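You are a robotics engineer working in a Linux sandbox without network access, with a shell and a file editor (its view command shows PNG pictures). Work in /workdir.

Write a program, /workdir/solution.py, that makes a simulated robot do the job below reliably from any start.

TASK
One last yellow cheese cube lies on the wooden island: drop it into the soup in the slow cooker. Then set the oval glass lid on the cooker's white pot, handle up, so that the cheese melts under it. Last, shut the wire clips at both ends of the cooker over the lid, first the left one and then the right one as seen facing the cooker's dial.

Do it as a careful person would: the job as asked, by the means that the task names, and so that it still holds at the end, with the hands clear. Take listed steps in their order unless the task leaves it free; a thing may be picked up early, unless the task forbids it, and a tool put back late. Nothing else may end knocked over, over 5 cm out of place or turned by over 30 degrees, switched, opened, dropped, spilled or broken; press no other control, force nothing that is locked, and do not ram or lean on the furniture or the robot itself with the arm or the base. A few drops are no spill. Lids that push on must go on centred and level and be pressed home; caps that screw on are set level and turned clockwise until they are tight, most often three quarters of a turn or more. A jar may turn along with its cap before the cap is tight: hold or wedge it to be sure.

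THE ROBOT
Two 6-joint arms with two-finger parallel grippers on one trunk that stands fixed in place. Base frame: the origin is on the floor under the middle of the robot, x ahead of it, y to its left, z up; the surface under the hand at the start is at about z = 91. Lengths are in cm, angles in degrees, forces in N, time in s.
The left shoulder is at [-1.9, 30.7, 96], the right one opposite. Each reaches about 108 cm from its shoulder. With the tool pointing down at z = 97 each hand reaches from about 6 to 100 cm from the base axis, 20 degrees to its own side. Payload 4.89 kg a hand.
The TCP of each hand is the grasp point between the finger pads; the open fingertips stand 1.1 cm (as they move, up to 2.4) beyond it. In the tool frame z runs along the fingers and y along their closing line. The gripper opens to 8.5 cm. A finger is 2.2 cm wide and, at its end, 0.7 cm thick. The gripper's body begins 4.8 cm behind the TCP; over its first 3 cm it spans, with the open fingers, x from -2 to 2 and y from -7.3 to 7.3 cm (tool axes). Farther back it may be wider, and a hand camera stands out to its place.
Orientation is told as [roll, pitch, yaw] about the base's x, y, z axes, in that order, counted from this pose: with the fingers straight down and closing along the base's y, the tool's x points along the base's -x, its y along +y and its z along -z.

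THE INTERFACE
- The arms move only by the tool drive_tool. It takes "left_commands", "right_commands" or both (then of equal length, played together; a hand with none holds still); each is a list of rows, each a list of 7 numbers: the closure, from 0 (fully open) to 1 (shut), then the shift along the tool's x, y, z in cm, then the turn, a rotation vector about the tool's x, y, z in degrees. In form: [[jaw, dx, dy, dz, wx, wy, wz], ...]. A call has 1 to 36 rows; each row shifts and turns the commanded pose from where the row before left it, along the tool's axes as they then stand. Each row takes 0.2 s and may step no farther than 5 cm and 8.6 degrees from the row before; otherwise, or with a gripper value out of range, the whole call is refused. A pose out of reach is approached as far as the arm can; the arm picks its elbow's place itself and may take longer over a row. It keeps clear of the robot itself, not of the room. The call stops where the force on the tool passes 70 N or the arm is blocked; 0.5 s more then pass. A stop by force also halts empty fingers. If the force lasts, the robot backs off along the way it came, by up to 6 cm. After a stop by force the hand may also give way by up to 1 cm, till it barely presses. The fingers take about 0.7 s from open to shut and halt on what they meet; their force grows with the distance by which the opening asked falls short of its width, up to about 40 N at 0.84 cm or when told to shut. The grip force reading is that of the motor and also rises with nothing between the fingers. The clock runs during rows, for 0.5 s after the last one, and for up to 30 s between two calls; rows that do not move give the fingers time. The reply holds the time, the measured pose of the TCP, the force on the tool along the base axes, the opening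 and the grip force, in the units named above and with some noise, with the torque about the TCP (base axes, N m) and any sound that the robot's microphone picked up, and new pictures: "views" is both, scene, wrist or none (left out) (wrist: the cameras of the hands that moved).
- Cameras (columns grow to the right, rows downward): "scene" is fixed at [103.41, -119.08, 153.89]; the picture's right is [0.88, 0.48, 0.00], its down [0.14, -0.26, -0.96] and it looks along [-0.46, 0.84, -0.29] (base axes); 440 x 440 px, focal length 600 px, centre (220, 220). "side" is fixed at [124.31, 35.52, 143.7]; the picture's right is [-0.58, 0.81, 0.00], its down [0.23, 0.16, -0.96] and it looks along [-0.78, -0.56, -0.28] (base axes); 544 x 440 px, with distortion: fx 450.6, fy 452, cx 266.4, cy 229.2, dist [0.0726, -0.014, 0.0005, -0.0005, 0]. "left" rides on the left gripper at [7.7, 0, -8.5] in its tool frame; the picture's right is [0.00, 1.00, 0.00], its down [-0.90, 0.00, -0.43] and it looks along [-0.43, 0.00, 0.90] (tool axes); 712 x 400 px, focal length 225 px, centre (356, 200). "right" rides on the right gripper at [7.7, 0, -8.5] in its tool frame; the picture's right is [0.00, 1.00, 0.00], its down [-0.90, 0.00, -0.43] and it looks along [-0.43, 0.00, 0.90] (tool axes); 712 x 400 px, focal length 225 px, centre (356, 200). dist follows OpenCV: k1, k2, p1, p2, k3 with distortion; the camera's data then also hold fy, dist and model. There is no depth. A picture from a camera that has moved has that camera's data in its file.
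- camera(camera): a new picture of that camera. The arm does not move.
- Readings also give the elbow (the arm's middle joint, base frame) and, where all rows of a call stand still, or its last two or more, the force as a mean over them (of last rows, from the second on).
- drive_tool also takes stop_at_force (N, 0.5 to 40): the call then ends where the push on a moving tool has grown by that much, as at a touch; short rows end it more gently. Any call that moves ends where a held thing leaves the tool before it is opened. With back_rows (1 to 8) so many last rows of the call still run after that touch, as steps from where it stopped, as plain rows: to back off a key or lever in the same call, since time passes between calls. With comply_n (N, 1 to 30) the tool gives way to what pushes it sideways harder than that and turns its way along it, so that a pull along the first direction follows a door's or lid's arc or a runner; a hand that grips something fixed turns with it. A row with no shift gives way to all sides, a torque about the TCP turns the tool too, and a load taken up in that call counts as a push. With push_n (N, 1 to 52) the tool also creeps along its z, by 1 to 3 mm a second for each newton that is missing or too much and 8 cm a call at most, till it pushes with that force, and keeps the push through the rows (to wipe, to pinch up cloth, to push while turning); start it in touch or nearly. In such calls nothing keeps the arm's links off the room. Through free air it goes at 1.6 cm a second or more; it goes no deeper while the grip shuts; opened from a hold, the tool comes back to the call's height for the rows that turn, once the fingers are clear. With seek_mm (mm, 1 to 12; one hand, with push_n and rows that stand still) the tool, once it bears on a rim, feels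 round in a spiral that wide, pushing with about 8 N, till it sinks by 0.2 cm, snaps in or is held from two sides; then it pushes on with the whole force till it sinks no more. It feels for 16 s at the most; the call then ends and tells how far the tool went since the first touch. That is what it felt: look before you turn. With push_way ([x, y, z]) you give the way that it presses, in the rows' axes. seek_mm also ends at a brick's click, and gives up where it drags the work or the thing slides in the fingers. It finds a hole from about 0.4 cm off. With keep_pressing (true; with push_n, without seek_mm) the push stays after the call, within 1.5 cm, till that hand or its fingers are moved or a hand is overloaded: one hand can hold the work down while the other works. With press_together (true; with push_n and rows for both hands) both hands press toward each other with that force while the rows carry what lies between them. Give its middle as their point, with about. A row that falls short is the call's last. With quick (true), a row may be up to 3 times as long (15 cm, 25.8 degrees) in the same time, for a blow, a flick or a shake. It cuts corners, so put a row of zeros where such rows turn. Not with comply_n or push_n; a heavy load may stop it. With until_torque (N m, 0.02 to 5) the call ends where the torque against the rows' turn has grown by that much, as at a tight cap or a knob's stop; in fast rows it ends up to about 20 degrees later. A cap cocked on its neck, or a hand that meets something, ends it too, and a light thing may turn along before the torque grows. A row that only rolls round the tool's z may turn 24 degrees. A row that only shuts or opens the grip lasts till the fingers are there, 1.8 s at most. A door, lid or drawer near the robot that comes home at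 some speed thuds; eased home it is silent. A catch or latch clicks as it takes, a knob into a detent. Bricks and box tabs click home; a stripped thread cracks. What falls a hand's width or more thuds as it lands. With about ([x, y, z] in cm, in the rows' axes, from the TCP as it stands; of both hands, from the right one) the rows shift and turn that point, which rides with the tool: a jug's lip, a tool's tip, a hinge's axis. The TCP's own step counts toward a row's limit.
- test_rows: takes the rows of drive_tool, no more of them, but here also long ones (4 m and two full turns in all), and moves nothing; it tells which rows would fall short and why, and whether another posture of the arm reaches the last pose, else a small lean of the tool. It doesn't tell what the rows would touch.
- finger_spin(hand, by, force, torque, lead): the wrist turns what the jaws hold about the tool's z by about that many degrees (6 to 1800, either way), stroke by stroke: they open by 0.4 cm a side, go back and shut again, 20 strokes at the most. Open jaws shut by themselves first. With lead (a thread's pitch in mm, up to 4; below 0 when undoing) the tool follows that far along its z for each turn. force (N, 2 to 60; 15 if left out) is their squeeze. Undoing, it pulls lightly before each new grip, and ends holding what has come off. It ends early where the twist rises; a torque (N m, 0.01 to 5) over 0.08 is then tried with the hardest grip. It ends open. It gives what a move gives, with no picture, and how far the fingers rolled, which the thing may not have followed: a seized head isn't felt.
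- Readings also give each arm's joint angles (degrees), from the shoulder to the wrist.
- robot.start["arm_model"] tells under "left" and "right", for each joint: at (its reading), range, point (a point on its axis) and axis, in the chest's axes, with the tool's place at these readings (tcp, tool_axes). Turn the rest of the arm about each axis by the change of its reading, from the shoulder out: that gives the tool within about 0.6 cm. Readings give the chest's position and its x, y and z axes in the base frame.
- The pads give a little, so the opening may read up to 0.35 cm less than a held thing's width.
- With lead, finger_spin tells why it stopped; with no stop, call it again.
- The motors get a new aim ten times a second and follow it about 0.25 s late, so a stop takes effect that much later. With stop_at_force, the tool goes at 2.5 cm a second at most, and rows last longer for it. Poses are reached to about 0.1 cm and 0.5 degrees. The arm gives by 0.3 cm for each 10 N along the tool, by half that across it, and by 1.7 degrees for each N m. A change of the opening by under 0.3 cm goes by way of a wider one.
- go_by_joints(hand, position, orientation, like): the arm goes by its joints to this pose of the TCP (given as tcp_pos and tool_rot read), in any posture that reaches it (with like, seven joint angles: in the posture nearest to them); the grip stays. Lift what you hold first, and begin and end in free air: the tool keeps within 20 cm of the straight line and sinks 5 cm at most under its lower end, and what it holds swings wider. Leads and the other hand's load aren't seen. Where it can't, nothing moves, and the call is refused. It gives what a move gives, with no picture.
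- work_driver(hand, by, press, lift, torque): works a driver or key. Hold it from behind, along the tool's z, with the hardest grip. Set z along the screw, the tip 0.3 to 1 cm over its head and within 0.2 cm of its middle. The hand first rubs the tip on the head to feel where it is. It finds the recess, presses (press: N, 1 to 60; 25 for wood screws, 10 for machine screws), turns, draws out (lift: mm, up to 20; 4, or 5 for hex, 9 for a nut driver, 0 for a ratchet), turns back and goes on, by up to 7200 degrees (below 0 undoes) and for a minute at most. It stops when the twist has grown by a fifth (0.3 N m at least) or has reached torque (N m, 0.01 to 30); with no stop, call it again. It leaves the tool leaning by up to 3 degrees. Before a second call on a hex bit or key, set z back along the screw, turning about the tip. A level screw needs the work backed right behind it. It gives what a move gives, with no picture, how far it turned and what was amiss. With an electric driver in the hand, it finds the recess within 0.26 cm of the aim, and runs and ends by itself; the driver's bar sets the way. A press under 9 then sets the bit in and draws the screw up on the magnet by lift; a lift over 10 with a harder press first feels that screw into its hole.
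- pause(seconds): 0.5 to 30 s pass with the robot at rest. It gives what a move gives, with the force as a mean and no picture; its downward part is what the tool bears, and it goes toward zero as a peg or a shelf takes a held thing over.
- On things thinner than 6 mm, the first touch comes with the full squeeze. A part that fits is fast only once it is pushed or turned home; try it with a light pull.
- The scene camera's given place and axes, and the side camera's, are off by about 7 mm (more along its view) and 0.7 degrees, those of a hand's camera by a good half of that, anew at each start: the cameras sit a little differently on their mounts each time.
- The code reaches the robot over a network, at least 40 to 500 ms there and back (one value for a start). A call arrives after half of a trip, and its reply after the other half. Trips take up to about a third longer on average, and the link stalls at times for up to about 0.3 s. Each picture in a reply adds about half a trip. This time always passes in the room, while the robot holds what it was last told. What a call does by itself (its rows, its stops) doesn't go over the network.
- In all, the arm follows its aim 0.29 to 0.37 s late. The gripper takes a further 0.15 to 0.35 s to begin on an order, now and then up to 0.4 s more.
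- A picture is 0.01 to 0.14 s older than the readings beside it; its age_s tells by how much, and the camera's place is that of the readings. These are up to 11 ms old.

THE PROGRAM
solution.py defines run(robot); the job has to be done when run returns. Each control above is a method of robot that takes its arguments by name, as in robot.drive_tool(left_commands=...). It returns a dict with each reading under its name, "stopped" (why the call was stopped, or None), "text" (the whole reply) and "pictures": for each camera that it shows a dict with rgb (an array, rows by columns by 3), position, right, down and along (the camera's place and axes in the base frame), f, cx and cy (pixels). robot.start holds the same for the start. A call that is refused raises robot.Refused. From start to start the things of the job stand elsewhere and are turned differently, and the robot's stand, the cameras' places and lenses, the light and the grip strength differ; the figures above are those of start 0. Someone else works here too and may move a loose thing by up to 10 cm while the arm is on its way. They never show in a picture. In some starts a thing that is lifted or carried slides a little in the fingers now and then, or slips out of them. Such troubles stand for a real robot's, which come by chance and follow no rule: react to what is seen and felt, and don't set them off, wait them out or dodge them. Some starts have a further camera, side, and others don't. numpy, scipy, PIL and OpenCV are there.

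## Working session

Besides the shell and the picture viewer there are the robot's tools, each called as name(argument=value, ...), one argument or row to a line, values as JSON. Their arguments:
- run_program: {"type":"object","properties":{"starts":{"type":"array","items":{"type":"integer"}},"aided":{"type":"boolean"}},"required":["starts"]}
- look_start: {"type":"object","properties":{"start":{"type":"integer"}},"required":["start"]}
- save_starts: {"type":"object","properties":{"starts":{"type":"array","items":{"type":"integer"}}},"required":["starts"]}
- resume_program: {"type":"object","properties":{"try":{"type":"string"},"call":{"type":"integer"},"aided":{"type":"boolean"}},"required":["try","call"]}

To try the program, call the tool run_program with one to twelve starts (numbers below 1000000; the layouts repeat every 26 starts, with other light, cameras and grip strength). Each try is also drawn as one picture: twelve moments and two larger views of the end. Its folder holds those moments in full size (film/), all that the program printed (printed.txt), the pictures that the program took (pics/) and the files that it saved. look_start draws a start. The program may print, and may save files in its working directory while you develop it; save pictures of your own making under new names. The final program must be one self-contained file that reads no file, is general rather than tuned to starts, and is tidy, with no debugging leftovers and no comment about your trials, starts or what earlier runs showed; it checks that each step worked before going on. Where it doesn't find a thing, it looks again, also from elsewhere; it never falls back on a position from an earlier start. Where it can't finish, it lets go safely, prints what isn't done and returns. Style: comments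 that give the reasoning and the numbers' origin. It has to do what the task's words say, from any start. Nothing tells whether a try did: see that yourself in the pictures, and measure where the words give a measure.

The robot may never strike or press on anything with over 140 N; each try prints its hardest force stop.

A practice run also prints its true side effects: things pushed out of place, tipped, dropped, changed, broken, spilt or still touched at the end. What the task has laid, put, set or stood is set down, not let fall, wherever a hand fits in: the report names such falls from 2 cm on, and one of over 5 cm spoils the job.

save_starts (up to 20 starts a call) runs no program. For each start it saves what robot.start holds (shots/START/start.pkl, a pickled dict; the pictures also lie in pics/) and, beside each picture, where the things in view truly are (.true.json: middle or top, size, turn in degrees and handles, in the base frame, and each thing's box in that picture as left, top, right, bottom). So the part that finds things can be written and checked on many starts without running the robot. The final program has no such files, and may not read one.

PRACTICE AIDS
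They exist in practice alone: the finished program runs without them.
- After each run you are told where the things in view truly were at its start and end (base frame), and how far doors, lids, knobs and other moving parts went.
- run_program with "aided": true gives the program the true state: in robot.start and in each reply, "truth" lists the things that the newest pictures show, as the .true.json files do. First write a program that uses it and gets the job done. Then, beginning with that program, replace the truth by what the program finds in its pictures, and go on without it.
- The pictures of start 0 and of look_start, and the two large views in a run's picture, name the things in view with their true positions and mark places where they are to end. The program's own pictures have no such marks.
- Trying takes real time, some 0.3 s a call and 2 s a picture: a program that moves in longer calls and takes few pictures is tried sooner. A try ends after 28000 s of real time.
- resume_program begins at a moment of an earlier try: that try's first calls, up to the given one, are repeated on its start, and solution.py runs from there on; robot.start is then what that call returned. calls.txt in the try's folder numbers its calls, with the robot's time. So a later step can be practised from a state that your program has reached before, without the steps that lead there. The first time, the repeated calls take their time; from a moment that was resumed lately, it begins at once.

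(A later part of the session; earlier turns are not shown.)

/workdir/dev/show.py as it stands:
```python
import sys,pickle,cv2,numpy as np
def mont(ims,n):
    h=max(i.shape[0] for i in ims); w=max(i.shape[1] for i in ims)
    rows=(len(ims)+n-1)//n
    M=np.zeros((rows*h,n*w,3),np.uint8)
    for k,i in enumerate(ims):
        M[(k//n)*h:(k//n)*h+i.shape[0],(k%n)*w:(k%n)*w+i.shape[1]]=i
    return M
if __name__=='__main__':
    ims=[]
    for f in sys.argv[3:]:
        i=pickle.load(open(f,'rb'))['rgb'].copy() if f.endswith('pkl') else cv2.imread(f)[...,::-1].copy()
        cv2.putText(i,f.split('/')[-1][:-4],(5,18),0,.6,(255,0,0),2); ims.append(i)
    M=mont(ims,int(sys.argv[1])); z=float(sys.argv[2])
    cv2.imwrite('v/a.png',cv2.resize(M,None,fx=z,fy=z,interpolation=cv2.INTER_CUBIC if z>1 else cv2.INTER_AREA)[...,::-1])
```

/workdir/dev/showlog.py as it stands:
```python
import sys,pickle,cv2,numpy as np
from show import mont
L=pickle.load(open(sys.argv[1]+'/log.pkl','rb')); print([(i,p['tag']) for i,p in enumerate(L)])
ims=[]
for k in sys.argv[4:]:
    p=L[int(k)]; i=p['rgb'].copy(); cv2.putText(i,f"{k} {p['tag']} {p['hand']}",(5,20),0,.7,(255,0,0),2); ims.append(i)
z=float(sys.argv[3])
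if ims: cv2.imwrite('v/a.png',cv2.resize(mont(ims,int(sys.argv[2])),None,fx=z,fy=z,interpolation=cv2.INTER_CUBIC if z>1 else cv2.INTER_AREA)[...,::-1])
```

run_program(
  starts=[6,8,22,10,11,24],
  aided=true,
)

```text
start 6: the program ran to its end; ended at 147 s after 92 calls; force stops 0; side effects: none; picture: runs/011_start6/film.png
truly, at the start (base frame, cm): cheese cube middle [71.3, -13.8, 91.8], turned -101.0 degrees; stoneware crock middle [95.0, -5.0, 105.5], turned -104.0 degrees; glass lid middle [57.0, 12.0, 94.8], turned -90.0 degrees; crock rim top [95.0, -5.0, 111.8], turned -104.0 degrees; left lid clip middle [99.8, 16.6, 111.1], turned to 16.0 degrees (shut 90.0, open 16.0); right lid clip middle [88.7, -26.2, 111.1], turned to 16.0 degrees (shut 90.0, open 16.0)
truly, at the end (base frame, cm): cheese cube middle [99.2, -0.8, 100.1], turned -56.0 degrees; stoneware crock middle [95.0, -5.0, 105.5], turned -104.0 degrees; glass lid middle [95.4, -5.4, 116.1], turned -99.0 degrees; crock rim top [95.0, -5.0, 111.8], turned -104.0 degrees; left lid clip middle [99.1, 13.7, 113.7], turned to 85.0 degrees (shut 90.0, open 16.0); right lid clip middle [89.4, -23.4, 113.7], turned to 84.3 degrees (shut 90.0, open 16.0)
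truly, parts that move: left lid clip turns from 90 (shut) to 16 (open) degrees: 16 at the start, 16 to 85 on the way, 85 at the end; right lid clip turns from 90 (shut) to 16 (open) degrees: 16 at the start, 16 to 84.3 on the way, 84.3 at the end; heat dial turns from 0 (shut) to 180 (open) degrees: 60 at the start, 60 to 60 on the way, 60 at the end
0. ] M [-0.05  0.24 -0.22] gap 1.48 
 63.0 r lift  F [-0.3 -0.3 -0.3] M [-0.02 -0.01 -0.01] gap 0.02 
lid-pot [ -7.25 -40.35 -17.  ] yaw -89.0 tilt 0 foot [91.0, 98.5] pot [95. -5.]
SLIP
 68.0 r travel m9.6 n4 err [-0.17 -0.32  0.01] 0.4 F [0.2 0.2 0.3] M [ 0.   -0.02  0.01] gap 3.19 
 79.3 r grip  F [-1.8 -0.7  0. ] M [ 0.01  0.18 -0.2 ] gap 1.46 
 82.1 r lift  F [-0.7  0.6 -8.3] M [-0.02  0.06  0.02] gap 1.46 
lid-pot [ -7.25 -40.35  -8.1 ] yaw -88.0 tilt 1 foot [99.7, 107.6] pot [95. -5.]
 88.4 r over err [-0.04 -0.22  0.02] 0.5 F [ 0.4 -0.6 -8.7] M [0.01 0.09 0.03] gap 1.46 
lid-pot [0.36 0.61 5.8 ] yaw -99.0 tilt 4 foot [112.8, 122.3] pot [95. -5.]
 93.5 r set (0, 0, 0) err [ 0.06 -0.03  1.65] 0.9 F [ 0.5 -0.6 -8.2] M [-0.02  0.15  0.01] gap 1.46 stopped in r..and): the force on the tool changed
   dF [0.  1.3 2.2] dM [-0.39 -0.14  0.14] z 1.73
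    lid-pot [0.15 0.65 5.1 ] yaw -100.0 tilt 2 foot [112.4, 121.3] pot [95. -5.]
 96.2 r open  F [ 0.3 -0.9  0.8] M [0.02 0.01 0.02] gap 3.26 
lid-pot [0.07 0.53 4.2 ] yaw -99.0 tilt 2 foot [111.5, 120.5] pot [95. -5.]
104.5 r travel m3.6 n21 err [0.02 0.   0.08] 0.2 F [-0.2 -0.9  0.4] M [-0.02 -0.03  0.01] gap 3.26 
111.7 l travel m2.8 n22 err [-0.15  0.05 -0.07] 0.1 F [-0.3 -1.1  0.1] M [ 0.01  0.03 -0.03] gap 0.0 
113.9 l under err [ 0.1  -0.07 -0.01] 0.2 F [ 0.4 -1.7  0.3] M [0.01 0.04 0.02] gap 0.0 
116.9 l arc err [0.   0.15 0.07] 0.3 F [ 0.4  1.5 -1.1] M [-0.01  0.    0.  ] gap 0.0 
118.2 l push err [ 0.09  0.57 -0.14] 0.3 F [ 0.6  1.4 -0.3] M [-0.02  0.   -0.03] gap 0.0 stopped in r..nd): the force on the tool changed 
left 84.9 lid-pot [0.29 0.48 4.2 ] yaw -99.0 tilt 2 foot [111.5, 120.5] pot [95. -5.]
126.1 l travel m2.1 n22 err [-0.1  -0.13  0.25] 0.3 F [0.  0.3 0.2] M [-0.02 -0.04  0.01] gap 0.0 
132.2 r travel m3.2 n19 err [ 0.06 -0.08  0.02] 0.3 F [-0.5  0.  -0.3] M [-0.02 -0.02  0.01] gap 0.01 
134.3 r under err [-0.12  0.03  0.  ] 0.2 F [ 0.  -0.1  0.1] M [-0.02 -0.02 -0.02] gap 0.01 
137.4 r arc err [ 0.03 -0.15 -0.09] 0.2 F [-3.4 -3.  -0.9] M [-0.01 -0.01  0.01] gap 0.01 
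138.7 r push err [-0.09 -0.67 -0.34] 0.2 F [-0.2 -1.1 -0.4] M [-0.01  0.    0.01] gap 0.01 stopped in r..and): the force on the tool changed
right 84.3 lid-pot [0.29 0.48 4.3 ] yaw -99.0 tilt 3 foot [111.6, 120.6] pot [95. -5.]
142.7 l travel m3.5 n3 err [ 0.05 -0.04 -0.02] 0.2 F [-0.6 -0.3  0.2] M [0.01 0.   0.02] gap 0.0 
147.3 r travel m2.1 n19 err [ 0.25 -0.19  0.66] 0.2 F [-0.3 -0.8 -0.5] M [ 0.03 -0.01  0.01] gap 0.01

start 8: the program ran to its end; ended at 201 s after 111 calls; force stops 0; side effects: none; picture: runs/011_start8/film.png
truly, at the start (base frame, cm): cheese cube middle [70.8, -29.0, 91.8], turned -151.0 degrees; stoneware crock middle [95.0, -5.0, 105.5], turned -104.0 degrees; glass lid middle [53.1, 1.6, 94.8], turned 76.0 degrees; crock rim top [95.0, -5.0, 111.8], turned -104.0 degrees; left lid clip middle [99.8, 16.6, 111.1], turned to 16.0 degrees (shut 90.0, open 16.0); right lid clip middle [88.7, -26.2, 111.1], turned to 16.0 degrees (shut 90.0, open 16.0)
truly, at the end (base frame, cm): cheese cube middle [99.2, -1.3, 100.1], turned 61.0 degrees; stoneware crock middle [95.0, -5.0, 105.5], turned -104.0 degrees; glass lid middle [95.1, -5.0, 115.5], turned -104.0 degrees; crock rim top [95.0, -5.0, 111.8], turned -104.0 degrees; left lid clip middle [99.1, 13.4, 113.8], turned to 90.0 degrees (shut 90.0, open 16.0); right lid clip middle [89.5, -23.1, 113.8], turned to 90.0 degrees (shut 90.0, open 16.0)
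truly, parts that move: left lid clip turns from 90 (shut) to 16 (open) degrees: 16 at the start, 16 to 90 on the way, 90 at the end; right lid clip turns from 90 (shut) to 16 (open) degrees: 16 at the start, 16 to 90 on the way, 90 at the end; heat dial turns from 0 (shut) to 180 (open) degrees: 60 at the start, 60 to 60 on the way, 60 at the end
0.0 [ 0.23270608 -0.8684709   7.25444055]
106.4 l travel m3.6 n18 err [ 0.35  0.08 -0.15] 0.2 F [ 0.9 -0.1  0.1] M [-0.03  0.02 -0.01] gap 3.2 
112.1 r travel m3.5 n18 err [ 0.25 -0.04  0.02] 0.2 F [ 0.  -0.2  0.3] M [-0.01  0.    0.01] gap 3.19 
126.6 r grip  F [-0.2  0.7 -0.2] M [ 0.06  0.08 -0.31] gap 1.48 
129.6 r lift  F [ 0.9 -0.4 -8.4] M [-0.06  0.08  0.01] gap 1.48 
lid-pot [  3.68 -42.06  -8.2 ] yaw -104.0 tilt 1 foot [99.6, 107.5] pot [95. -5.]
136.4 r over err [0.18 0.18 0.12] 0.1 F [ 0.1  0.5 -8.8] M [ 0.01  0.07 -0.01] gap 1.48 
lid-pot [-0.24  0.15  6.3 ] yaw -104.0 tilt 0 foot [114.2, 122.0] pot [95. -5.]
144.6 r set (0, 0, 0) err [ 0.01 -0.07 -0.04] 0.4 F [ 2.1  0.8 -6.2] M [ 0.    0.16 -0.16] gap 1.48 stopped in r..hand): the force on the tool change
   dF [1.1 0.1 2.9] dM [ 0.34 -0.09 -0.07] z -0.0
    lid-pot [-0.02  0.1   3.8 ] yaw -104.0 tilt 0 foot [111.7, 119.4] pot [95. -5.]
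147.8 r open  F [-0.3  0.6 -0.7] M [-0.01 -0.02  0.  ] gap 3.18 
lid-pot [-0.02  0.1   3.7 ] yaw -104.0 tilt 0 foot [111.8, 119.3] pot [95. -5.]
156.5 r travel m3.6 n21 err [-0.11 -0.19  0.17] 0.1 F [ 1.2  0.7 -0.8] M [-0.01 -0.02 -0.01] gap 3.21 
163.3 l travel m2.8 n22 err [ 0.03  0.01 -0.03] 0.3 F [-0.6 -0.2 -0.2] M [0.05 0.09 0.03] gap 0.0 
165.5 l under err [0.25 0.12 0.19] 0.2 F [ 0.1 -1.5  0.5] M [ 0.03 -0.03  0.  ] gap 0.0 
168.6 l arc err [-0.24 -0.1  -0.2 ] 0.2 F [ 0.7 -0.1  0.4] M [ 0.01 -0.02 -0.01] gap 0.0 heard: click
170.4 l push err [-0.09  0.21 -0.28] 0.5 F [2.  1.7 0.3] M [ 0.   -0.01  0.  ] gap 0.0 stopped in r..nd): the force on the tool changed 
left 90.0 lid-pot [-0.02  0.1   3.7 ] yaw -104.0 tilt 0 foot [111.8, 119.3] pot [95. -5.]
178.7 l travel m2.1 n22 err [0.34 0.1  0.28] 0.4 F [-0.1 -1.1  0.6] M [-0.02 -0.02  0.01] gap 0.0 
185.1 r travel m3.2 n19 err [-0.05 -0.07  0.1 ] 0.2 F [-0.5  0.2  1.1] M [-0.01  0.01  0.  ] gap 0.0 
187.3 r under err [ 0.17 -0.01 -0.18] 0.1 F [ 0.5  0.  -0.5] M [-0.02  0.   -0.01] gap 0.0 
190.3 r arc err [-0.22  0.1   0.04] 0.1 F [-0.1  0.  -0.2] M [0.   0.03 0.04] gap 0.0 heard: click
191.9 r push err [-0.14 -0.21 -0.2 ] 0.1 F [ 1.1 -1.   0.4] M [ 0.   -0.02 -0.01] gap 0.0 stopped in r..and): the force on the tool changed
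right 90.0 lid-pot [-0.02  0.1   3.7 ] yaw -104.0 tilt 0 foot [111.8, 119.3] pot [95. -5.]
196.3 l travel m3.6 n3 err [-0.04  0.01 -0.1 ] 0.4 F [-0.1 -0.3  0.4] M [0.   0.02 0.03] gap 0.0 
201.0 r travel m2.3 n19 err [-0.13  0.64 -0.3 ] 0.2 F [ 0.2 -0.1  0. ] M [ 0.02 -0.01  0.  ] gap 0.0

start 22: the program ran to its end; ended at 144 s after 82 calls; force stops 0; side effects: none; picture: runs/011_start22/film.png
truly, at the start (base frame, cm): cheese cube middle [76.2, -28.9, 91.8], turned -76.0 degrees; stoneware crock middle [90.0, 0.0, 105.5], turned -104.0 degrees; glass lid middle [49.7, 17.6, 94.8], turned -7.0 degrees; crock rim top [90.0, 0.0, 111.8], turned -104.0 degrees; left lid clip middle [94.8, 21.6, 111.1], turned to 16.0 degrees (shut 90.0, open 16.0); right lid clip middle [83.7, -21.2, 111.1], turned to 16.0 degrees (shut 90.0, open 16.0)
truly, at the end (base frame, cm): cheese cube middle [93.7, 2.7, 100.1], turned 56.0 degrees; stoneware crock middle [90.0, 0.0, 105.5], turned -104.0 degrees; glass lid middle [90.0, 0.0, 115.5], turned -103.0 degrees; crock rim top [90.0, 0.0, 111.8], turned -104.0 degrees; left lid clip middle [94.1, 18.4, 113.8], turned to 90.0 degrees (shut 90.0, open 16.0); right lid clip middle [84.5, -18.1, 113.8], turned to 90.0 degrees (shut 90.0, open 16.0)
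truly, parts that move: left lid clip turns from 90 (shut) to 16 (open) degrees: 16 at the start, 16 to 90 on the way, 90 at the end; right lid clip turns from 90 (shut) to 16 (open) degrees: 16 at the start, 16 to 90 on the way, 90 at the end; heat dial turns from 0 (shut) to 180 (open) degrees: 60 at the start, 60 to 60 on the way, 60 at the end
9119e+00]
 49.1 r travel m2.1 n27 err [-0.24  0.03 -0.35] 0.2 F [0.1 0.1 0.7] M [-0.02  0.01 -0.02] gap 4.06 
 55.2 l travel m3.5 n17 err [ 0.09  0.14 -0.07] 0.2 F [-0.3  0.   0.4] M [-0.03 -0.01 -0.01] gap 3.2 
LID MOVED 5 [49.7 17.6 91. ] [54.3 14.4 91. ] -7.0 -7.0
 65.0 l travel m7.6 n4 err [-0.14  0.13 -0.01] 0.2 F [0.6 1.  0. ] M [-0.01  0.02  0.  ] gap 3.2 
 79.1 l grip  F [-1.5 -0.4  0.1] M [0.06 0.23 0.26] gap 1.5 
 82.1 l lift  F [ 0.1  0.6 -8.8] M [-0.04  0.    0.  ] gap 1.5 
lid-pot [ -5.41 -38.24  -7.8 ] yaw -6.0 tilt 1 foot [100.0, 107.9] pot [90.  0.]
 89.3 l over err [-0.12 -0.32  0.01] 0.2 F [ 0.5  0.3 -8.1] M [ 0.01  0.06 -0.03] gap 1.5 
lid-pot [ 0.32 -0.02  6.3 ] yaw -103.0 tilt 0 foot [114.2, 121.9] pot [90.  0.]
 95.4 l set (0, 0, 0) err [-0.05  0.   -0.12] 0.1 F [ 0.5  2.1 -4.7] M [-0.08  0.19 -0.08] gap 1.5 stopped in r..and): the force on the tool changed
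   dF [0.1 0.4 2.1] dM [-0.01 -0.02  0.05] z -0.12
    lid-pot [0.  0.  3.7] yaw -103.0 tilt 0 foot [111.8, 119.3] pot [90.  0.]
 98.4 l open  F [0.3 0.7 0.4] M [ 0.03  0.01 -0.02] gap 3.24 
lid-pot [0.  0.  3.7] yaw -103.0 tilt 0 foot [111.8, 119.3] pot [90.  0.]
106.6 l travel m2.3 n10 err [-0.17  0.12  0.11] 0.1 F [ 0.1  0.2 -0.2] M [0.01 0.01 0.02] gap 0.03 
108.8 l under err [-0.02 -0.09  0.21] 0.1 F [1.4 0.  0.4] M [-0.01  0.02  0.02] gap 0.03 
111.8 l arc err [ 0.06 -0.15 -0.09] 0.1 F [-0.3 -0.4 -0.8] M [-0.04  0.03 -0.05] gap 0.03 heard: click
113.7 l push err [ 0.09  0.22 -0.24] 0.4 F [-0.6  0.8  0.5] M [ 0.01 -0.02 -0.01] gap 0.03 stopped in r..nd): the force on the tool changed 
left 90.0 lid-pot [0.  0.  3.7] yaw -103.0 tilt 0 foot [111.8, 119.3] pot [90.  0.]
121.4 l travel m1.8 n20 err [-0.46 -0.54 -0.04] 0.4 F [-1.1  0.   0.2] M [ 0.    0.   -0.02] gap 0.03 
127.7 r travel m3.2 n19 err [-0.04 -0.01 -0.18] 0.4 F [-0.3  0.7  0.4] M [-0.04  0.    0.03] gap 0.0 
129.9 r under err [ 0.18 -0.03  0.3 ] 0.3 F [-1.2  0.6  0.3] M [-0.02  0.01  0.03] gap 0.0 
133.0 r arc err [-0.13  0.02 -0.08] 0.3 F [ 0.5  0.  -0.6] M [ 0.   -0.01  0.  ] gap 0.0 heard: click
134.7 r push err [-0.2  -0.19 -0.25] 0.4 F [-0.8 -0.9  0.9] M [ 0.    0.   -0.02] gap 0.0 stopped in r..and): the force on the tool changed
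right 90.0 lid-pot [0.  0.  3.7] yaw -103.0 tilt 0 foot [111.8, 119.3] pot [90.  0.]
139.0 l travel m3.5 n3 err [-0.13  0.06  0.07] 0.2 F [ 0.2 -0.5  0.3] M [0.   0.01 0.02] gap 0.03 
143.4 r travel m2.2 n18 err [ 0.23 -0.05 -0.12] 0.1 F [-0.5  0.1  0.3] M [-0.03 -0.04 -0.02] gap 0.0

start 10: the program ran to its end; ended at 125 s after 75 calls; force stops 0; side effects: none; picture: runs/011_start10/film.png
truly, at the start (base frame, cm): cheese cube middle [43.9, -39.0, 91.8], turned -96.0 degrees; stoneware crock middle [85.0, -35.0, 105.5], turned -104.0 degrees; glass lid middle [47.0, -18.0, 94.8], turned -90.0 degrees; crock rim top [85.0, -35.0, 111.8], turned -104.0 degrees; left lid clip middle [89.8, -13.4, 111.1], turned to 16.0 degrees (shut 90.0, open 16.0); right lid clip middle [78.7, -56.2, 111.1], turned to 16.0 degrees (shut 90.0, open 16.0)
truly, at the end (base frame, cm): cheese cube middle [88.8, -32.7, 100.1], turned 66.0 degrees; stoneware crock middle [85.0, -35.0, 105.5], turned -104.0 degrees; glass lid middle [85.0, -35.0, 115.5], turned -104.0 degrees; crock rim top [85.0, -35.0, 111.8], turned -104.0 degrees; left lid clip middle [89.1, -16.6, 113.8], turned to 90.0 degrees (shut 90.0, open 16.0); right lid clip middle [79.5, -53.1, 113.8], turned to 90.0 degrees (shut 90.0, open 16.0)
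truly, parts that move: left lid clip turns from 90 (shut) to 16 (open) degrees: 16 at the start, 16 to 90 on the way, 90 at the end; right lid clip turns from 90 (shut) to 16 (open) degrees: 16 at the start, 16 to 90 on the way, 90 at the end; heat dial turns from 0 (shut) to 180 (open) degrees: 60 at the start, 60 to 60 on the way, 60 at the end
.5] M [-0.02  0.02 -0.01] gap 3.98 
cube [ 88.8 -32.7 100.1]
lid plan 4.28946556633548 right 19.999999999999993 [-8.42044600e-18 -1.37516319e-01  6.87782298e+00]
 42.1 r travel m3.4 n14 err [ 0.32 -0.01 -0.02] 0.2 F [ 0.3 -0.1  0.6] M [ 0.01  0.02 -0.01] gap 3.19 
 55.5 r grip  F [ 1.3  0.3 -0.1] M [ 0.19 -0.02 -0.06] gap 1.44 
 58.2 r lift  F [-0.8  0.3 -8.4] M [ 0.01  0.05 -0.01] gap 1.42 
lid-pot [ -7.13 -40.84  -8.  ] yaw -90.0 tilt 0 foot [100.0, 107.6] pot [ 85. -35.]
 64.6 r over err [-0.23  0.12 -0.23] 0.2 F [ 0.5 -0.1 -8.4] M [0.   0.01 0.01] gap 1.42 
lid-pot [-0.05 -0.22  6.  ] yaw -104.0 tilt 0 foot [114.0, 121.7] pot [ 85. -35.]
 71.4 r set (0, 0, 0) err [-0.05  0.11 -0.17] 0.2 F [ 0.3 -0.2 -8.7] M [0.   0.01 0.02] gap 1.42 stopped in r..hand): the force on the tool change
   dF [0.2 0.9 1.6] dM [ 0.04 -0.01 -0.02] z -0.15
    lid-pot [0.  0.  3.7] yaw -104.0 tilt 0 foot [111.8, 119.3] pot [ 85. -35.]
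 74.4 r open  F [-0.4 -0.3 -0.4] M [0.   0.02 0.  ] gap 3.19 
lid-pot [0.  0.  3.7] yaw -104.0 tilt 0 foot [111.8, 119.3] pot [ 85. -35.]
 81.9 r travel m2.3 n17 err [ 0.17 -0.24  0.08] 0.4 F [-0.5 -0.1  0.4] M [-0.01 -0.02 -0.01] gap 3.19 
 89.5 l travel m2.8 n24 err [-0.14 -0.15 -0.1 ] 0.3 F [0.3 0.3 0.4] M [ 0.    0.04 -0.03] gap 0.01 
 91.5 l under err [0.21 0.25 0.15] 0.2 F [0.2 0.4 0.6] M [-0.03 -0.01  0.02] gap 0.01 
 94.5 l arc err [-0.17 -0.1  -0.07] 0.4 F [ 0.6  0.5 -0.7] M [-0.02 -0.01  0.02] gap 0.01 heard: click
 96.0 l push err [ 0.07  0.22 -0.21] 0.5 F [1.9 2.4 0. ] M [-0.02 -0.03  0.02] gap 0.01 stopped in r..nd): the force on the tool changed 
left 90.0 lid-pot [0.  0.  3.7] yaw -104.0 tilt 0 foot [111.8, 119.3] pot [ 85. -35.]
104.2 l travel m1.8 n24 err [-0.17  0.04  0.28] 0.2 F [0.8 0.5 0.4] M [0.01 0.   0.06] gap 0.01 
110.2 r travel m3.2 n17 err [ 0.03 -0.16  0.09] 0.4 F [0.3 0.6 0.1] M [-0.01  0.04 -0.01] gap 0.02 
112.2 r under err [-0.1   0.25 -0.05] 0.1 F [0.4 0.2 0.1] M [ 0.   -0.04  0.04] gap 0.02 
115.2 r arc err [-0.02  0.   -0.1 ] 0.2 F [ 0.4  0.4 -0.7] M [0.03 0.01 0.01] gap 0.02 heard: click
116.8 r push err [-0.03 -0.25 -0.22] 0.2 F [ 0.2 -2.  -0.5] M [ 0.    0.01 -0.03] gap 0.02 stopped in r..and): the force on the tool changed
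right 90.0 lid-pot [0.  0.  3.7] yaw -104.0 tilt 0 foot [111.8, 119.3] pot [ 85. -35.]
120.9 l travel m3.3 n3 err [0.07 0.03 0.06] 0.1 F [-0.1 -1.  -0.1] M [ 0.    0.03 -0.04] gap 0.01 
124.9 r travel m2.4 n16 err [-0.14 -0.37  0.23] 0.3 F [-0.4 -0.8 -0.4] M [-0.01 -0.02 -0.01] gap 0.02

start 11: the program ran to its end; ended at 152 s after 77 calls; force stops 0; side effects: none; picture: runs/011_start11/film.png
truly, at the start (base frame, cm): cheese cube middle [51.7, -54.1, 91.8], turned -113.0 degrees; stoneware crock middle [90.0, -30.0, 105.5], turned -104.0 degrees; glass lid middle [48.2, -11.5, 94.8], turned -83.0 degrees; crock rim top [90.0, -30.0, 111.8], turned -104.0 degrees; left lid clip middle [94.8, -8.4, 111.1], turned to 16.0 degrees (shut 90.0, open 16.0); right lid clip middle [83.7, -51.2, 111.1], turned to 16.0 degrees (shut 90.0, open 16.0)
truly, at the end (base frame, cm): cheese cube middle [94.2, -27.3, 100.1], turned 62.0 degrees; stoneware crock middle [90.0, -30.0, 105.5], turned -104.0 degrees; glass lid middle [90.0, -30.0, 115.5], turned -104.0 degrees; crock rim top [90.0, -30.0, 111.8], turned -104.0 degrees; left lid clip middle [94.0, -11.6, 113.8], turned to 90.0 degrees (shut 90.0, open 16.0); right lid clip middle [84.5, -48.1, 113.8], turned to 90.0 degrees (shut 90.0, open 16.0)
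truly, parts that move: left lid clip turns from 90 (shut) to 16 (open) degrees: 16 at the start, 16 to 90 on the way, 90 at the end; right lid clip turns from 90 (shut) to 16 (open) degrees: 16 at the start, 16 to 90 on the way, 90 at the end; heat dial turns from 0 (shut) to 180 (open) degrees: 60 at the start, 60 to 60 on the way, 60 at the end
. ] M [ 0.    0.01 -0.02] gap 4.01 
cube [ 94.2 -27.3 100.1]
lid plan 2.4923798816322744 right 25.000000000000004 [-1.37258904e-17 -2.24160801e-01  6.98071439e+00]
 51.0 r travel m3.1 n15 err [-0.13 -0.06 -0.07] 0.2 F [-0.2 -0.6  0.4] M [0.   0.01 0.01] gap 3.2 
 67.5 r grip  F [0.4 0.9 0.1] M [-0.09  0.   -0.27] gap 1.49 
 71.2 r lift  F [ 0.   0.2 -8.3] M [-0.01  0.02  0.  ] gap 1.49 
lid-pot [ -8.06 -44.99  -8.  ] yaw -82.0 tilt 0 foot [99.9, 107.6] pot [ 90. -30.]
 78.9 r over err [ 0.08 -0.17 -0.  ] 0.2 F [-0.9 -0.9 -8. ] M [ 0.   -0.01  0.02] gap 1.49 
lid-pot [0.07 0.12 6.2 ] yaw -104.0 tilt 0 foot [114.2, 121.8] pot [ 90. -30.]
 89.8 r set (0, 0, 0) err [-0.12 -0.07 -0.11] 0.3 F [ 0.4 -1.6 -5.3] M [0.07 0.01 0.06] gap 1.44 stopped in r..hand): the force on the tool change
   dF [-1.9  0.3  2.5] dM [ 0.18  0.06 -0.01] z -0.08
    lid-pot [0.  0.  3.7] yaw -104.0 tilt 0 foot [111.8, 119.3] pot [ 90. -30.]
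 93.4 r open  F [ 0.  -0.2  0.2] M [ 0.03 -0.01 -0.01] gap 3.21 
lid-pot [0.  0.  3.7] yaw -104.0 tilt 0 foot [111.8, 119.3] pot [ 90. -30.]
102.6 r travel m1.0 n18 err [0.14 0.02 0.26] 0.3 F [0.2 0.6 0.4] M [0.02 0.01 0.  ] gap 3.21 
110.7 l travel m2.8 n24 err [0.07 0.04 0.01] 0.1 F [-0.4  0.   0. ] M [ 0.   -0.01  0.02] gap 0.0 
113.4 l under err [-0.1   0.02 -0.03] 0.1 F [ 0.4 -0.8 -0.1] M [0.   0.   0.05] gap 0.0 
116.7 l arc err [ 0.05 -0.03 -0.04] 0.3 F [-0.1  0.3  0. ] M [-0.01 -0.01  0.  ] gap 0.0 heard: click
118.7 l push err [ 0.08  0.2  -0.17] 0.4 F [0.9 1.  0.9] M [-0.02 -0.01  0.02] gap 0.0 stopped in r..nd): the force on the tool changed 
left 90.0 lid-pot [0.  0.  3.7] yaw -104.0 tilt 0 foot [111.8, 119.3] pot [ 90. -30.]
128.1 l travel m1.8 n24 err [0.14 0.29 0.16] 0.4 F [-0.6  0.   0.2] M [ 0.01 -0.01  0.02] gap 0.0 
134.6 r travel m3.2 n18 err [-0.22  0.14  0.03] 0.1 F [ 0.5  0.4 -0.1] M [-0.01 -0.03 -0.02] gap 0.01 
137.3 r under err [ 0.11 -0.02 -0.05] 0.1 F [ 0.   0.1 -0.4] M [-0.01  0.   -0.01] gap 0.01 
140.7 r arc err [ 0.16 -0.09 -0.04] 0.1 F [ 0.5  0.2 -0.5] M [ 0.   -0.04  0.  ] gap 0.01 heard: click
142.7 r push err [ 0.04 -0.27 -0.18] 0.3 F [ 0.1 -1.7 -0.4] M [ 0.01  0.   -0.01] gap 0.01 stopped in r..and): the force on the tool changed
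right 90.0 lid-pot [0.  0.  3.7] yaw -104.0 tilt 0 foot [111.8, 119.3] pot [ 90. -30.]
147.9 l travel m3.4 n3 err [-0.05  0.06 -0.04] 0.3 F [-0.7 -0.3 -0.4] M [ 0.02 -0.01 -0.03] gap 0.0 
152.3 r travel m2.2 n17 err [ 0.09 -0.23  0.09] 0.3 F [-0.3  0.1 -0.7] M [0.01 0.01 0.03] gap 0.01

start 24: the program crashed; ended at 79 s after 50 calls; force stops 0; side effects: none; picture: runs/011_start24/film.png
truly, at the start (base frame, cm): cheese cube middle [36.2, -54.4, 91.8], turned 27.0 degrees; stoneware crock middle [80.0, -30.0, 105.5], turned -104.0 degrees; glass lid middle [42.0, -13.0, 94.8], turned -90.0 degrees; crock rim top [80.0, -30.0, 111.8], turned -104.0 degrees; left lid clip middle [84.8, -8.4, 111.1], turned to 16.0 degrees (shut 90.0, open 16.0); right lid clip middle [73.7, -51.2, 111.1], turned to 16.0 degrees (shut 90.0, open 16.0); potato chunk middle [70.3, -32.3, 109.3], turned -104.0 degrees; beef crumble middle [71.7, -37.4, 109.6], turned -104.0 degrees; beef crumble middle [70.3, -30.7, 109.6], turned -104.0 degrees; beef crumble middle [72.8, -38.2, 109.9], turned -104.0 degrees; melting cheese piece middle [70.3, -27.2, 109.3], turned -104.0 degrees; beef crumble middle [73.8, -39.8, 109.9], turned -104.0 degrees; beef crumble middle [72.2, -29.8, 109.8], turned -104.0 degrees; potato chunk middle [72.7, -32.8, 109.3], turned -104.0 degrees; potato chunk middle [71.1, -30.9, 107.2], turned -104.0 degrees; potato chunk middle [73.6, -35.8, 109.4], turned -104.0 degrees
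truly, at the end (base frame, cm): cheese cube middle [83.7, -27.1, 100.1], turned 65.0 degrees; stoneware crock middle [80.0, -30.0, 105.5], turned -104.0 degrees; glass lid middle [80.1, -30.1, 115.5], turned -104.0 degrees; crock rim top [80.0, -30.0, 111.8], turned -104.0 degrees; left lid clip middle [84.8, -8.4, 111.1], turned to 16.0 degrees (shut 90.0, open 16.0); right lid clip middle [73.7, -51.2, 111.1], turned to 16.0 degrees (shut 90.0, open 16.0); potato chunk middle [77.9, -27.9, 109.5], turned -104.0 degrees; potato chunk middle [75.8, -26.0, 109.7], turned -104.0 degrees; potato chunk middle [77.0, -30.6, 109.3], turned -104.0 degrees; carrot piece middle [77.6, -26.4, 109.5], turned -104.0 degrees; potato chunk middle [75.3, -29.0, 109.2], turned -104.0 degrees; melting cheese piece middle [76.6, -33.3, 109.4], turned -104.0 degrees; carrot piece middle [78.0, -33.1, 109.3], turned -104.0 degrees; beef crumble middle [73.7, -27.7, 109.6], turned -104.0 degrees; melting cheese piece middle [80.0, -33.3, 109.5], turned -104.0 degrees; melting cheese piece middle [75.8, -32.4, 109.3], turned -104.0 degrees
truly, parts that move: left lid clip turns from 90 (shut) to 16 (open) degrees: 16 at the start, 16 to 16 on the way, 16 at the end; right lid clip turns from 90 (shut) to 16 (open) degrees: 16 at the start, 16 to 16 on the way, 16 at the end; heat dial turns from 0 (shut) to 180 (open) degrees: 60 at the start, 60 to 60 on the way, 60 at the end
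  0.04  0.01] gap 8.51 
 13.8 r travel m2.5 n13 err [ 0.02 -0.47  0.18] 0.1 F [-0.5 -0.1 -0.8] M [0.01 0.01 0.  ] gap 4.53 
 24.0 r grip  F [-0.7  0.1  0.5] M [-0.03  0.    0.  ] gap 1.78 
 26.9 r up  F [ 0.1  0.2 -0.1] M [ 0.01  0.   -0.04] gap 1.78 
 31.6 r travel m2.6 n17 err [ 0.07 -0.37 -0.04] 0.1 F [-0.3  0.2 -0.1] M [-0.03 -0.02 -0.01] gap 1.78 
 33.9 r drop err [-0.13  0.14  0.03] 0.1 F [-0.6  0.3  0. ] M [-0.01  0.   -0.01] gap 1.78 
 35.9 r open  F [ 0.3  0.4 -0.2] M [ 0.01 -0.01  0.01] gap 3.98 
cube [ 83.7 -27.1 100.1]
lid plan 2.003154974107929 right 10.000000000000012 [-1.13374740e-18 -1.85155001e-02  6.60500662e+00]
 43.5 r travel m2.8 n14 err [ 0.2  -0.65 -0.19] 0.4 F [ 0.1 -0.5 -0.2] M [ 0.04 -0.03 -0.02] gap 3.2 
 55.9 r grip  F [-3.4  0.5 -0.1] M [-0.06 -0.16  0.  ] gap 1.44 
 58.9 r lift  F [ 1.  -0.4 -8.1] M [-0.01  0.02 -0.02] gap 1.44 
lid-pot [ -7.25 -40.77  -8.2 ] yaw -90.0 tilt 1 foot [99.7, 107.6] pot [ 80. -30.]
 65.7 r over err [-0.09  0.3  -0.04] 0.4 F [ 0.3  0.6 -7.7] M [-0.01  0.01  0.01] gap 1.44 
lid-pot [-0.17 -0.15  6.1 ] yaw -104.0 tilt 1 foot [113.9, 121.9] pot [ 80. -30.]
 71.5 r set (0, 0, 0) err [ 0.07 -0.07 -0.02] 0.2 F [ 1.5 -0.9 -7.9] M [ 0.04  0.01 -0.03] gap 1.44 stopped in r..hand): the force on the tool change
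   dF [-1.   0.1 -0.2] dM [0.05 0.03 0.03] z 0.01
    lid-pot [0.07 0.12 3.7 ] yaw -104.0 tilt 0 foot [111.7, 119.3] pot [ 80. -30.]
 74.8 r open  F [-0.5 -0.6  0.8] M [ 0.03 -0.01  0.03] gap 3.17 
lid-pot [0.07 0.12 3.7 ] yaw -104.0 tilt 0 foot [111.8, 119.3] pot [ 80. -30.]
Traceback (most recent call last):
  File "solution.py", line 601, in run
    x=X(robot); x.survey(); x.cheese(); x.lidjob(x.pot); x.clip('left'); x.clip('right')
                                                         ~~~~~~^^^^^^^^
  File "solution.py", line 588, in clip
    m,_,a,k=best_of(o); s.use(a); a.grip(0); out=clip_frame(pot,side).R[:,0]
                        ~~~~~^^^
  File "solution.py", line 516, in use
    if np.linalg.norm(o.pose.p-o.parking.p)>3: s.travel(o,o.parking)
                                               ~~~~~~~~^^^^^^^^^^^^^
  File "solution.py", line 509, in travel
    if m<0: raise Trouble('no route %.1f'%m)
            ^^^^^^^^^^^^^^^^^^^^^^^^^^^^^^^^
<run_path>.Trouble: no route -1.0
```

```bash
cd /workdir && python3 dev/showlog.py runs/011_start6 2 1 0 1 2 3 4 5 && cp v/a.png v/b.png && python3 dev/showlog.py runs/011_start6 2 1 17 18 21 22 23 25
```

```text
[(0, 'start'), (1, 'start'), (2, 'survey'), (3, 'survey'), (4, 'cube12'), (5, 'cube4'), (6, 'cube0'), (7, 'cubeheld'), (8, 'overpot'), (9, 'low'), (10, 'dropped'), (11, 'lid14open'), (12, 'lid5open'), (13, 'lid0open'), (14, 'lid0'), (15, 'lifted'), (16, 'lidagain'), (17, 'lid14open'), (18, 'lid5open'), (19, 'lid0open'), (20, 'lid0'), (21, 'lifted'), (22, 'over'), (23, 'set'), (24, 'released'), (25, 'lidon'), (26, 'clipopenleft'), (27, 'clipshutleft'), (28, 'clipopenright'), (29, 'clipshutright')]
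[(0, 'start'), (1, 'start'), (2, 'survey'), (3, 'survey'), (4, 'cube12'), (5, 'cube4'), (6, 'cube0'), (7, 'cubeheld'), (8, 'overpot'), (9, 'low'), (10, 'dropped'), (11, 'lid14open'), (12, 'lid5open'), (13, 'lid0open'), (14, 'lid0'), (15, 'lifted'), (16, 'lidagain'), (17, 'lid14open'), (18, 'lid5open'), (19, 'lid0open'), (20, 'lid0'), (21, 'lifted'), (22, 'over'), (23, 'set'), (24, 'released'), (25, 'lidon'), (26, 'clipopenleft'), (27, 'clipshutleft'), (28, 'clipopenright'), (29, 'clipshutright')]
```

View /workdir/v/b.png

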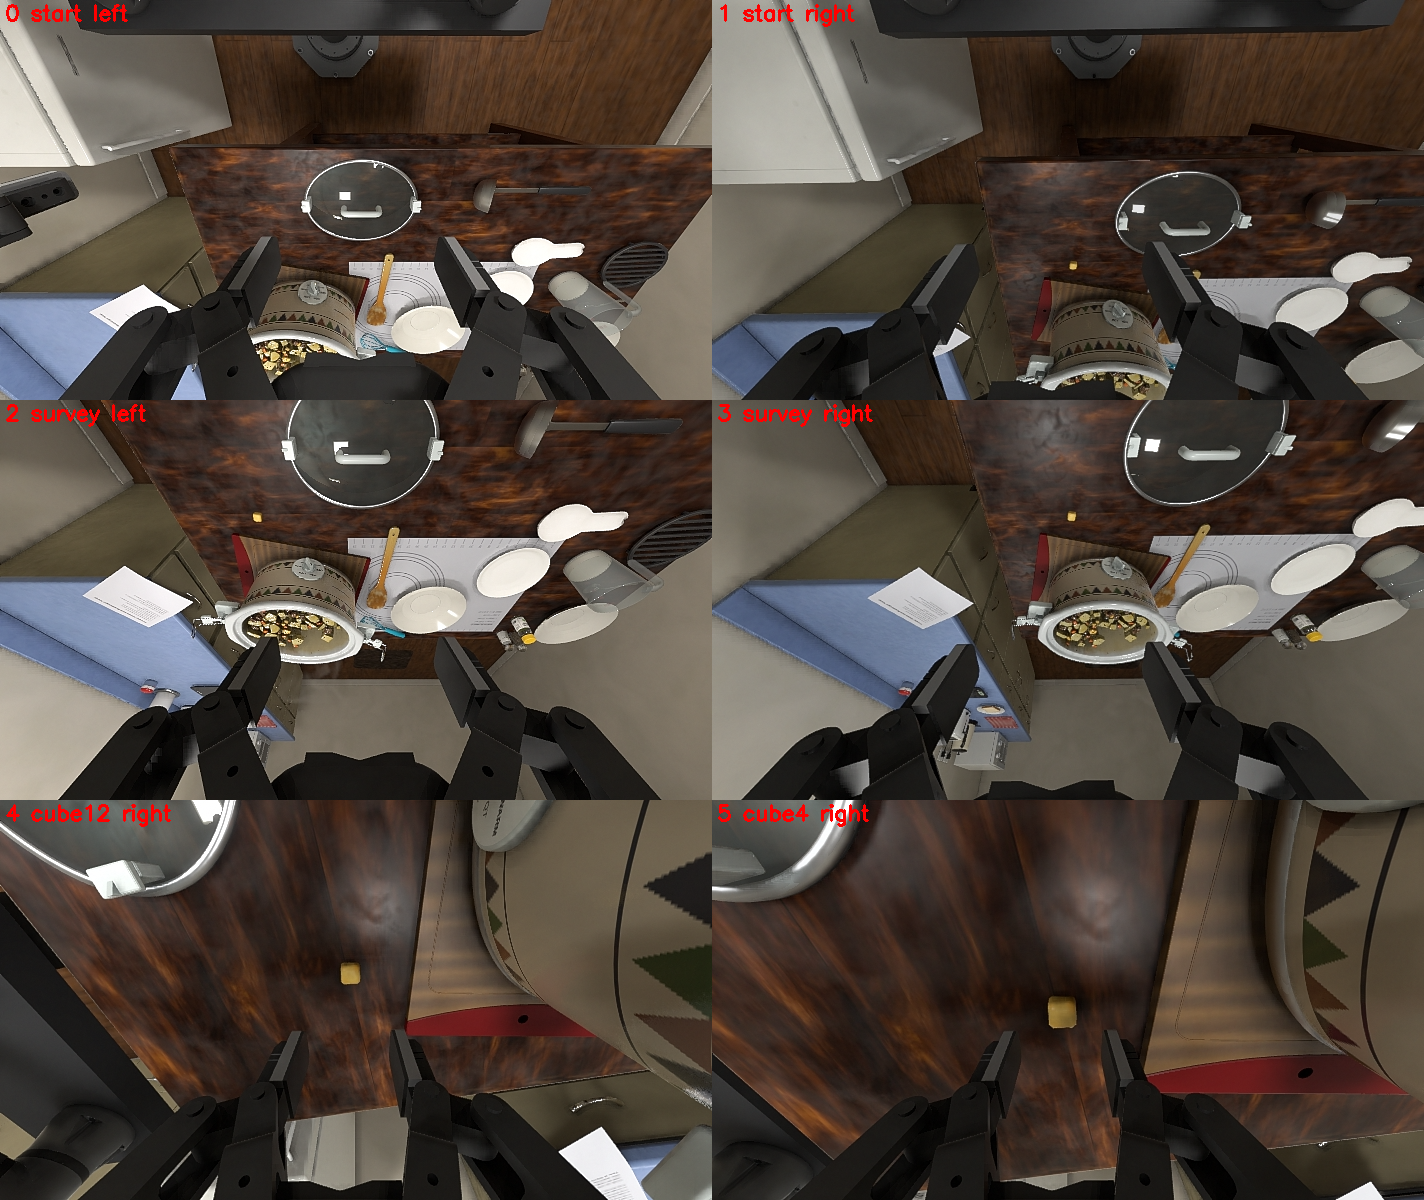

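View /workdir/v/a.png

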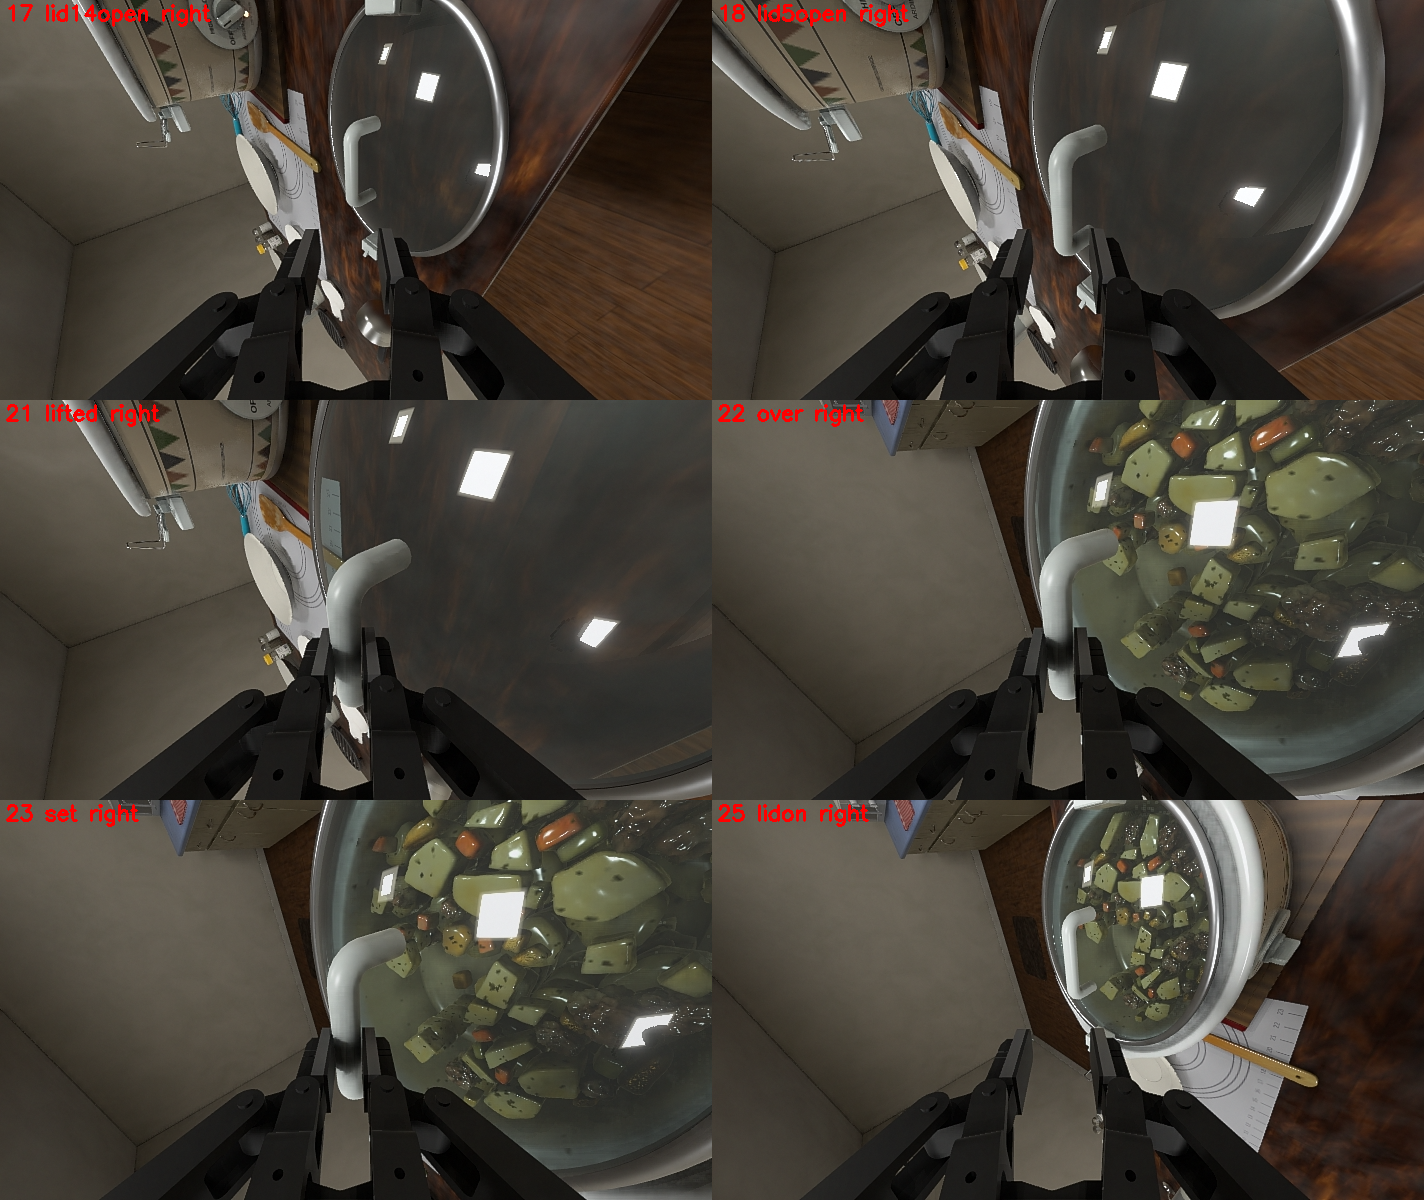

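```bash
cd /workdir && python3 dev/showlog.py runs/011_start10 2 1 2 3 8 10 11 19 >/dev/null && cp v/a.png v/b.png && python3 dev/showlog.py runs/011_start10 2 1 19 20 21 22 23 16
```

```text
[(0, 'start'), (1, 'start'), (2, 'survey'), (3, 'survey'), (4, 'cube12'), (5, 'cube4'), (6, 'cube0'), (7, 'cubeheld'), (8, 'overpot'), (9, 'low'), (10, 'dropped'), (11, 'lid14open'), (12, 'lid5open'), (13, 'lid0open'), (14, 'lid0'), (15, 'lifted'), (16, 'over'), (17, 'set'), (18, 'released'), (19, 'lidon'), (20, 'clipopenleft'), (21, 'clipshutleft'), (22, 'clipopenright'), (23, 'clipshutright')]
```

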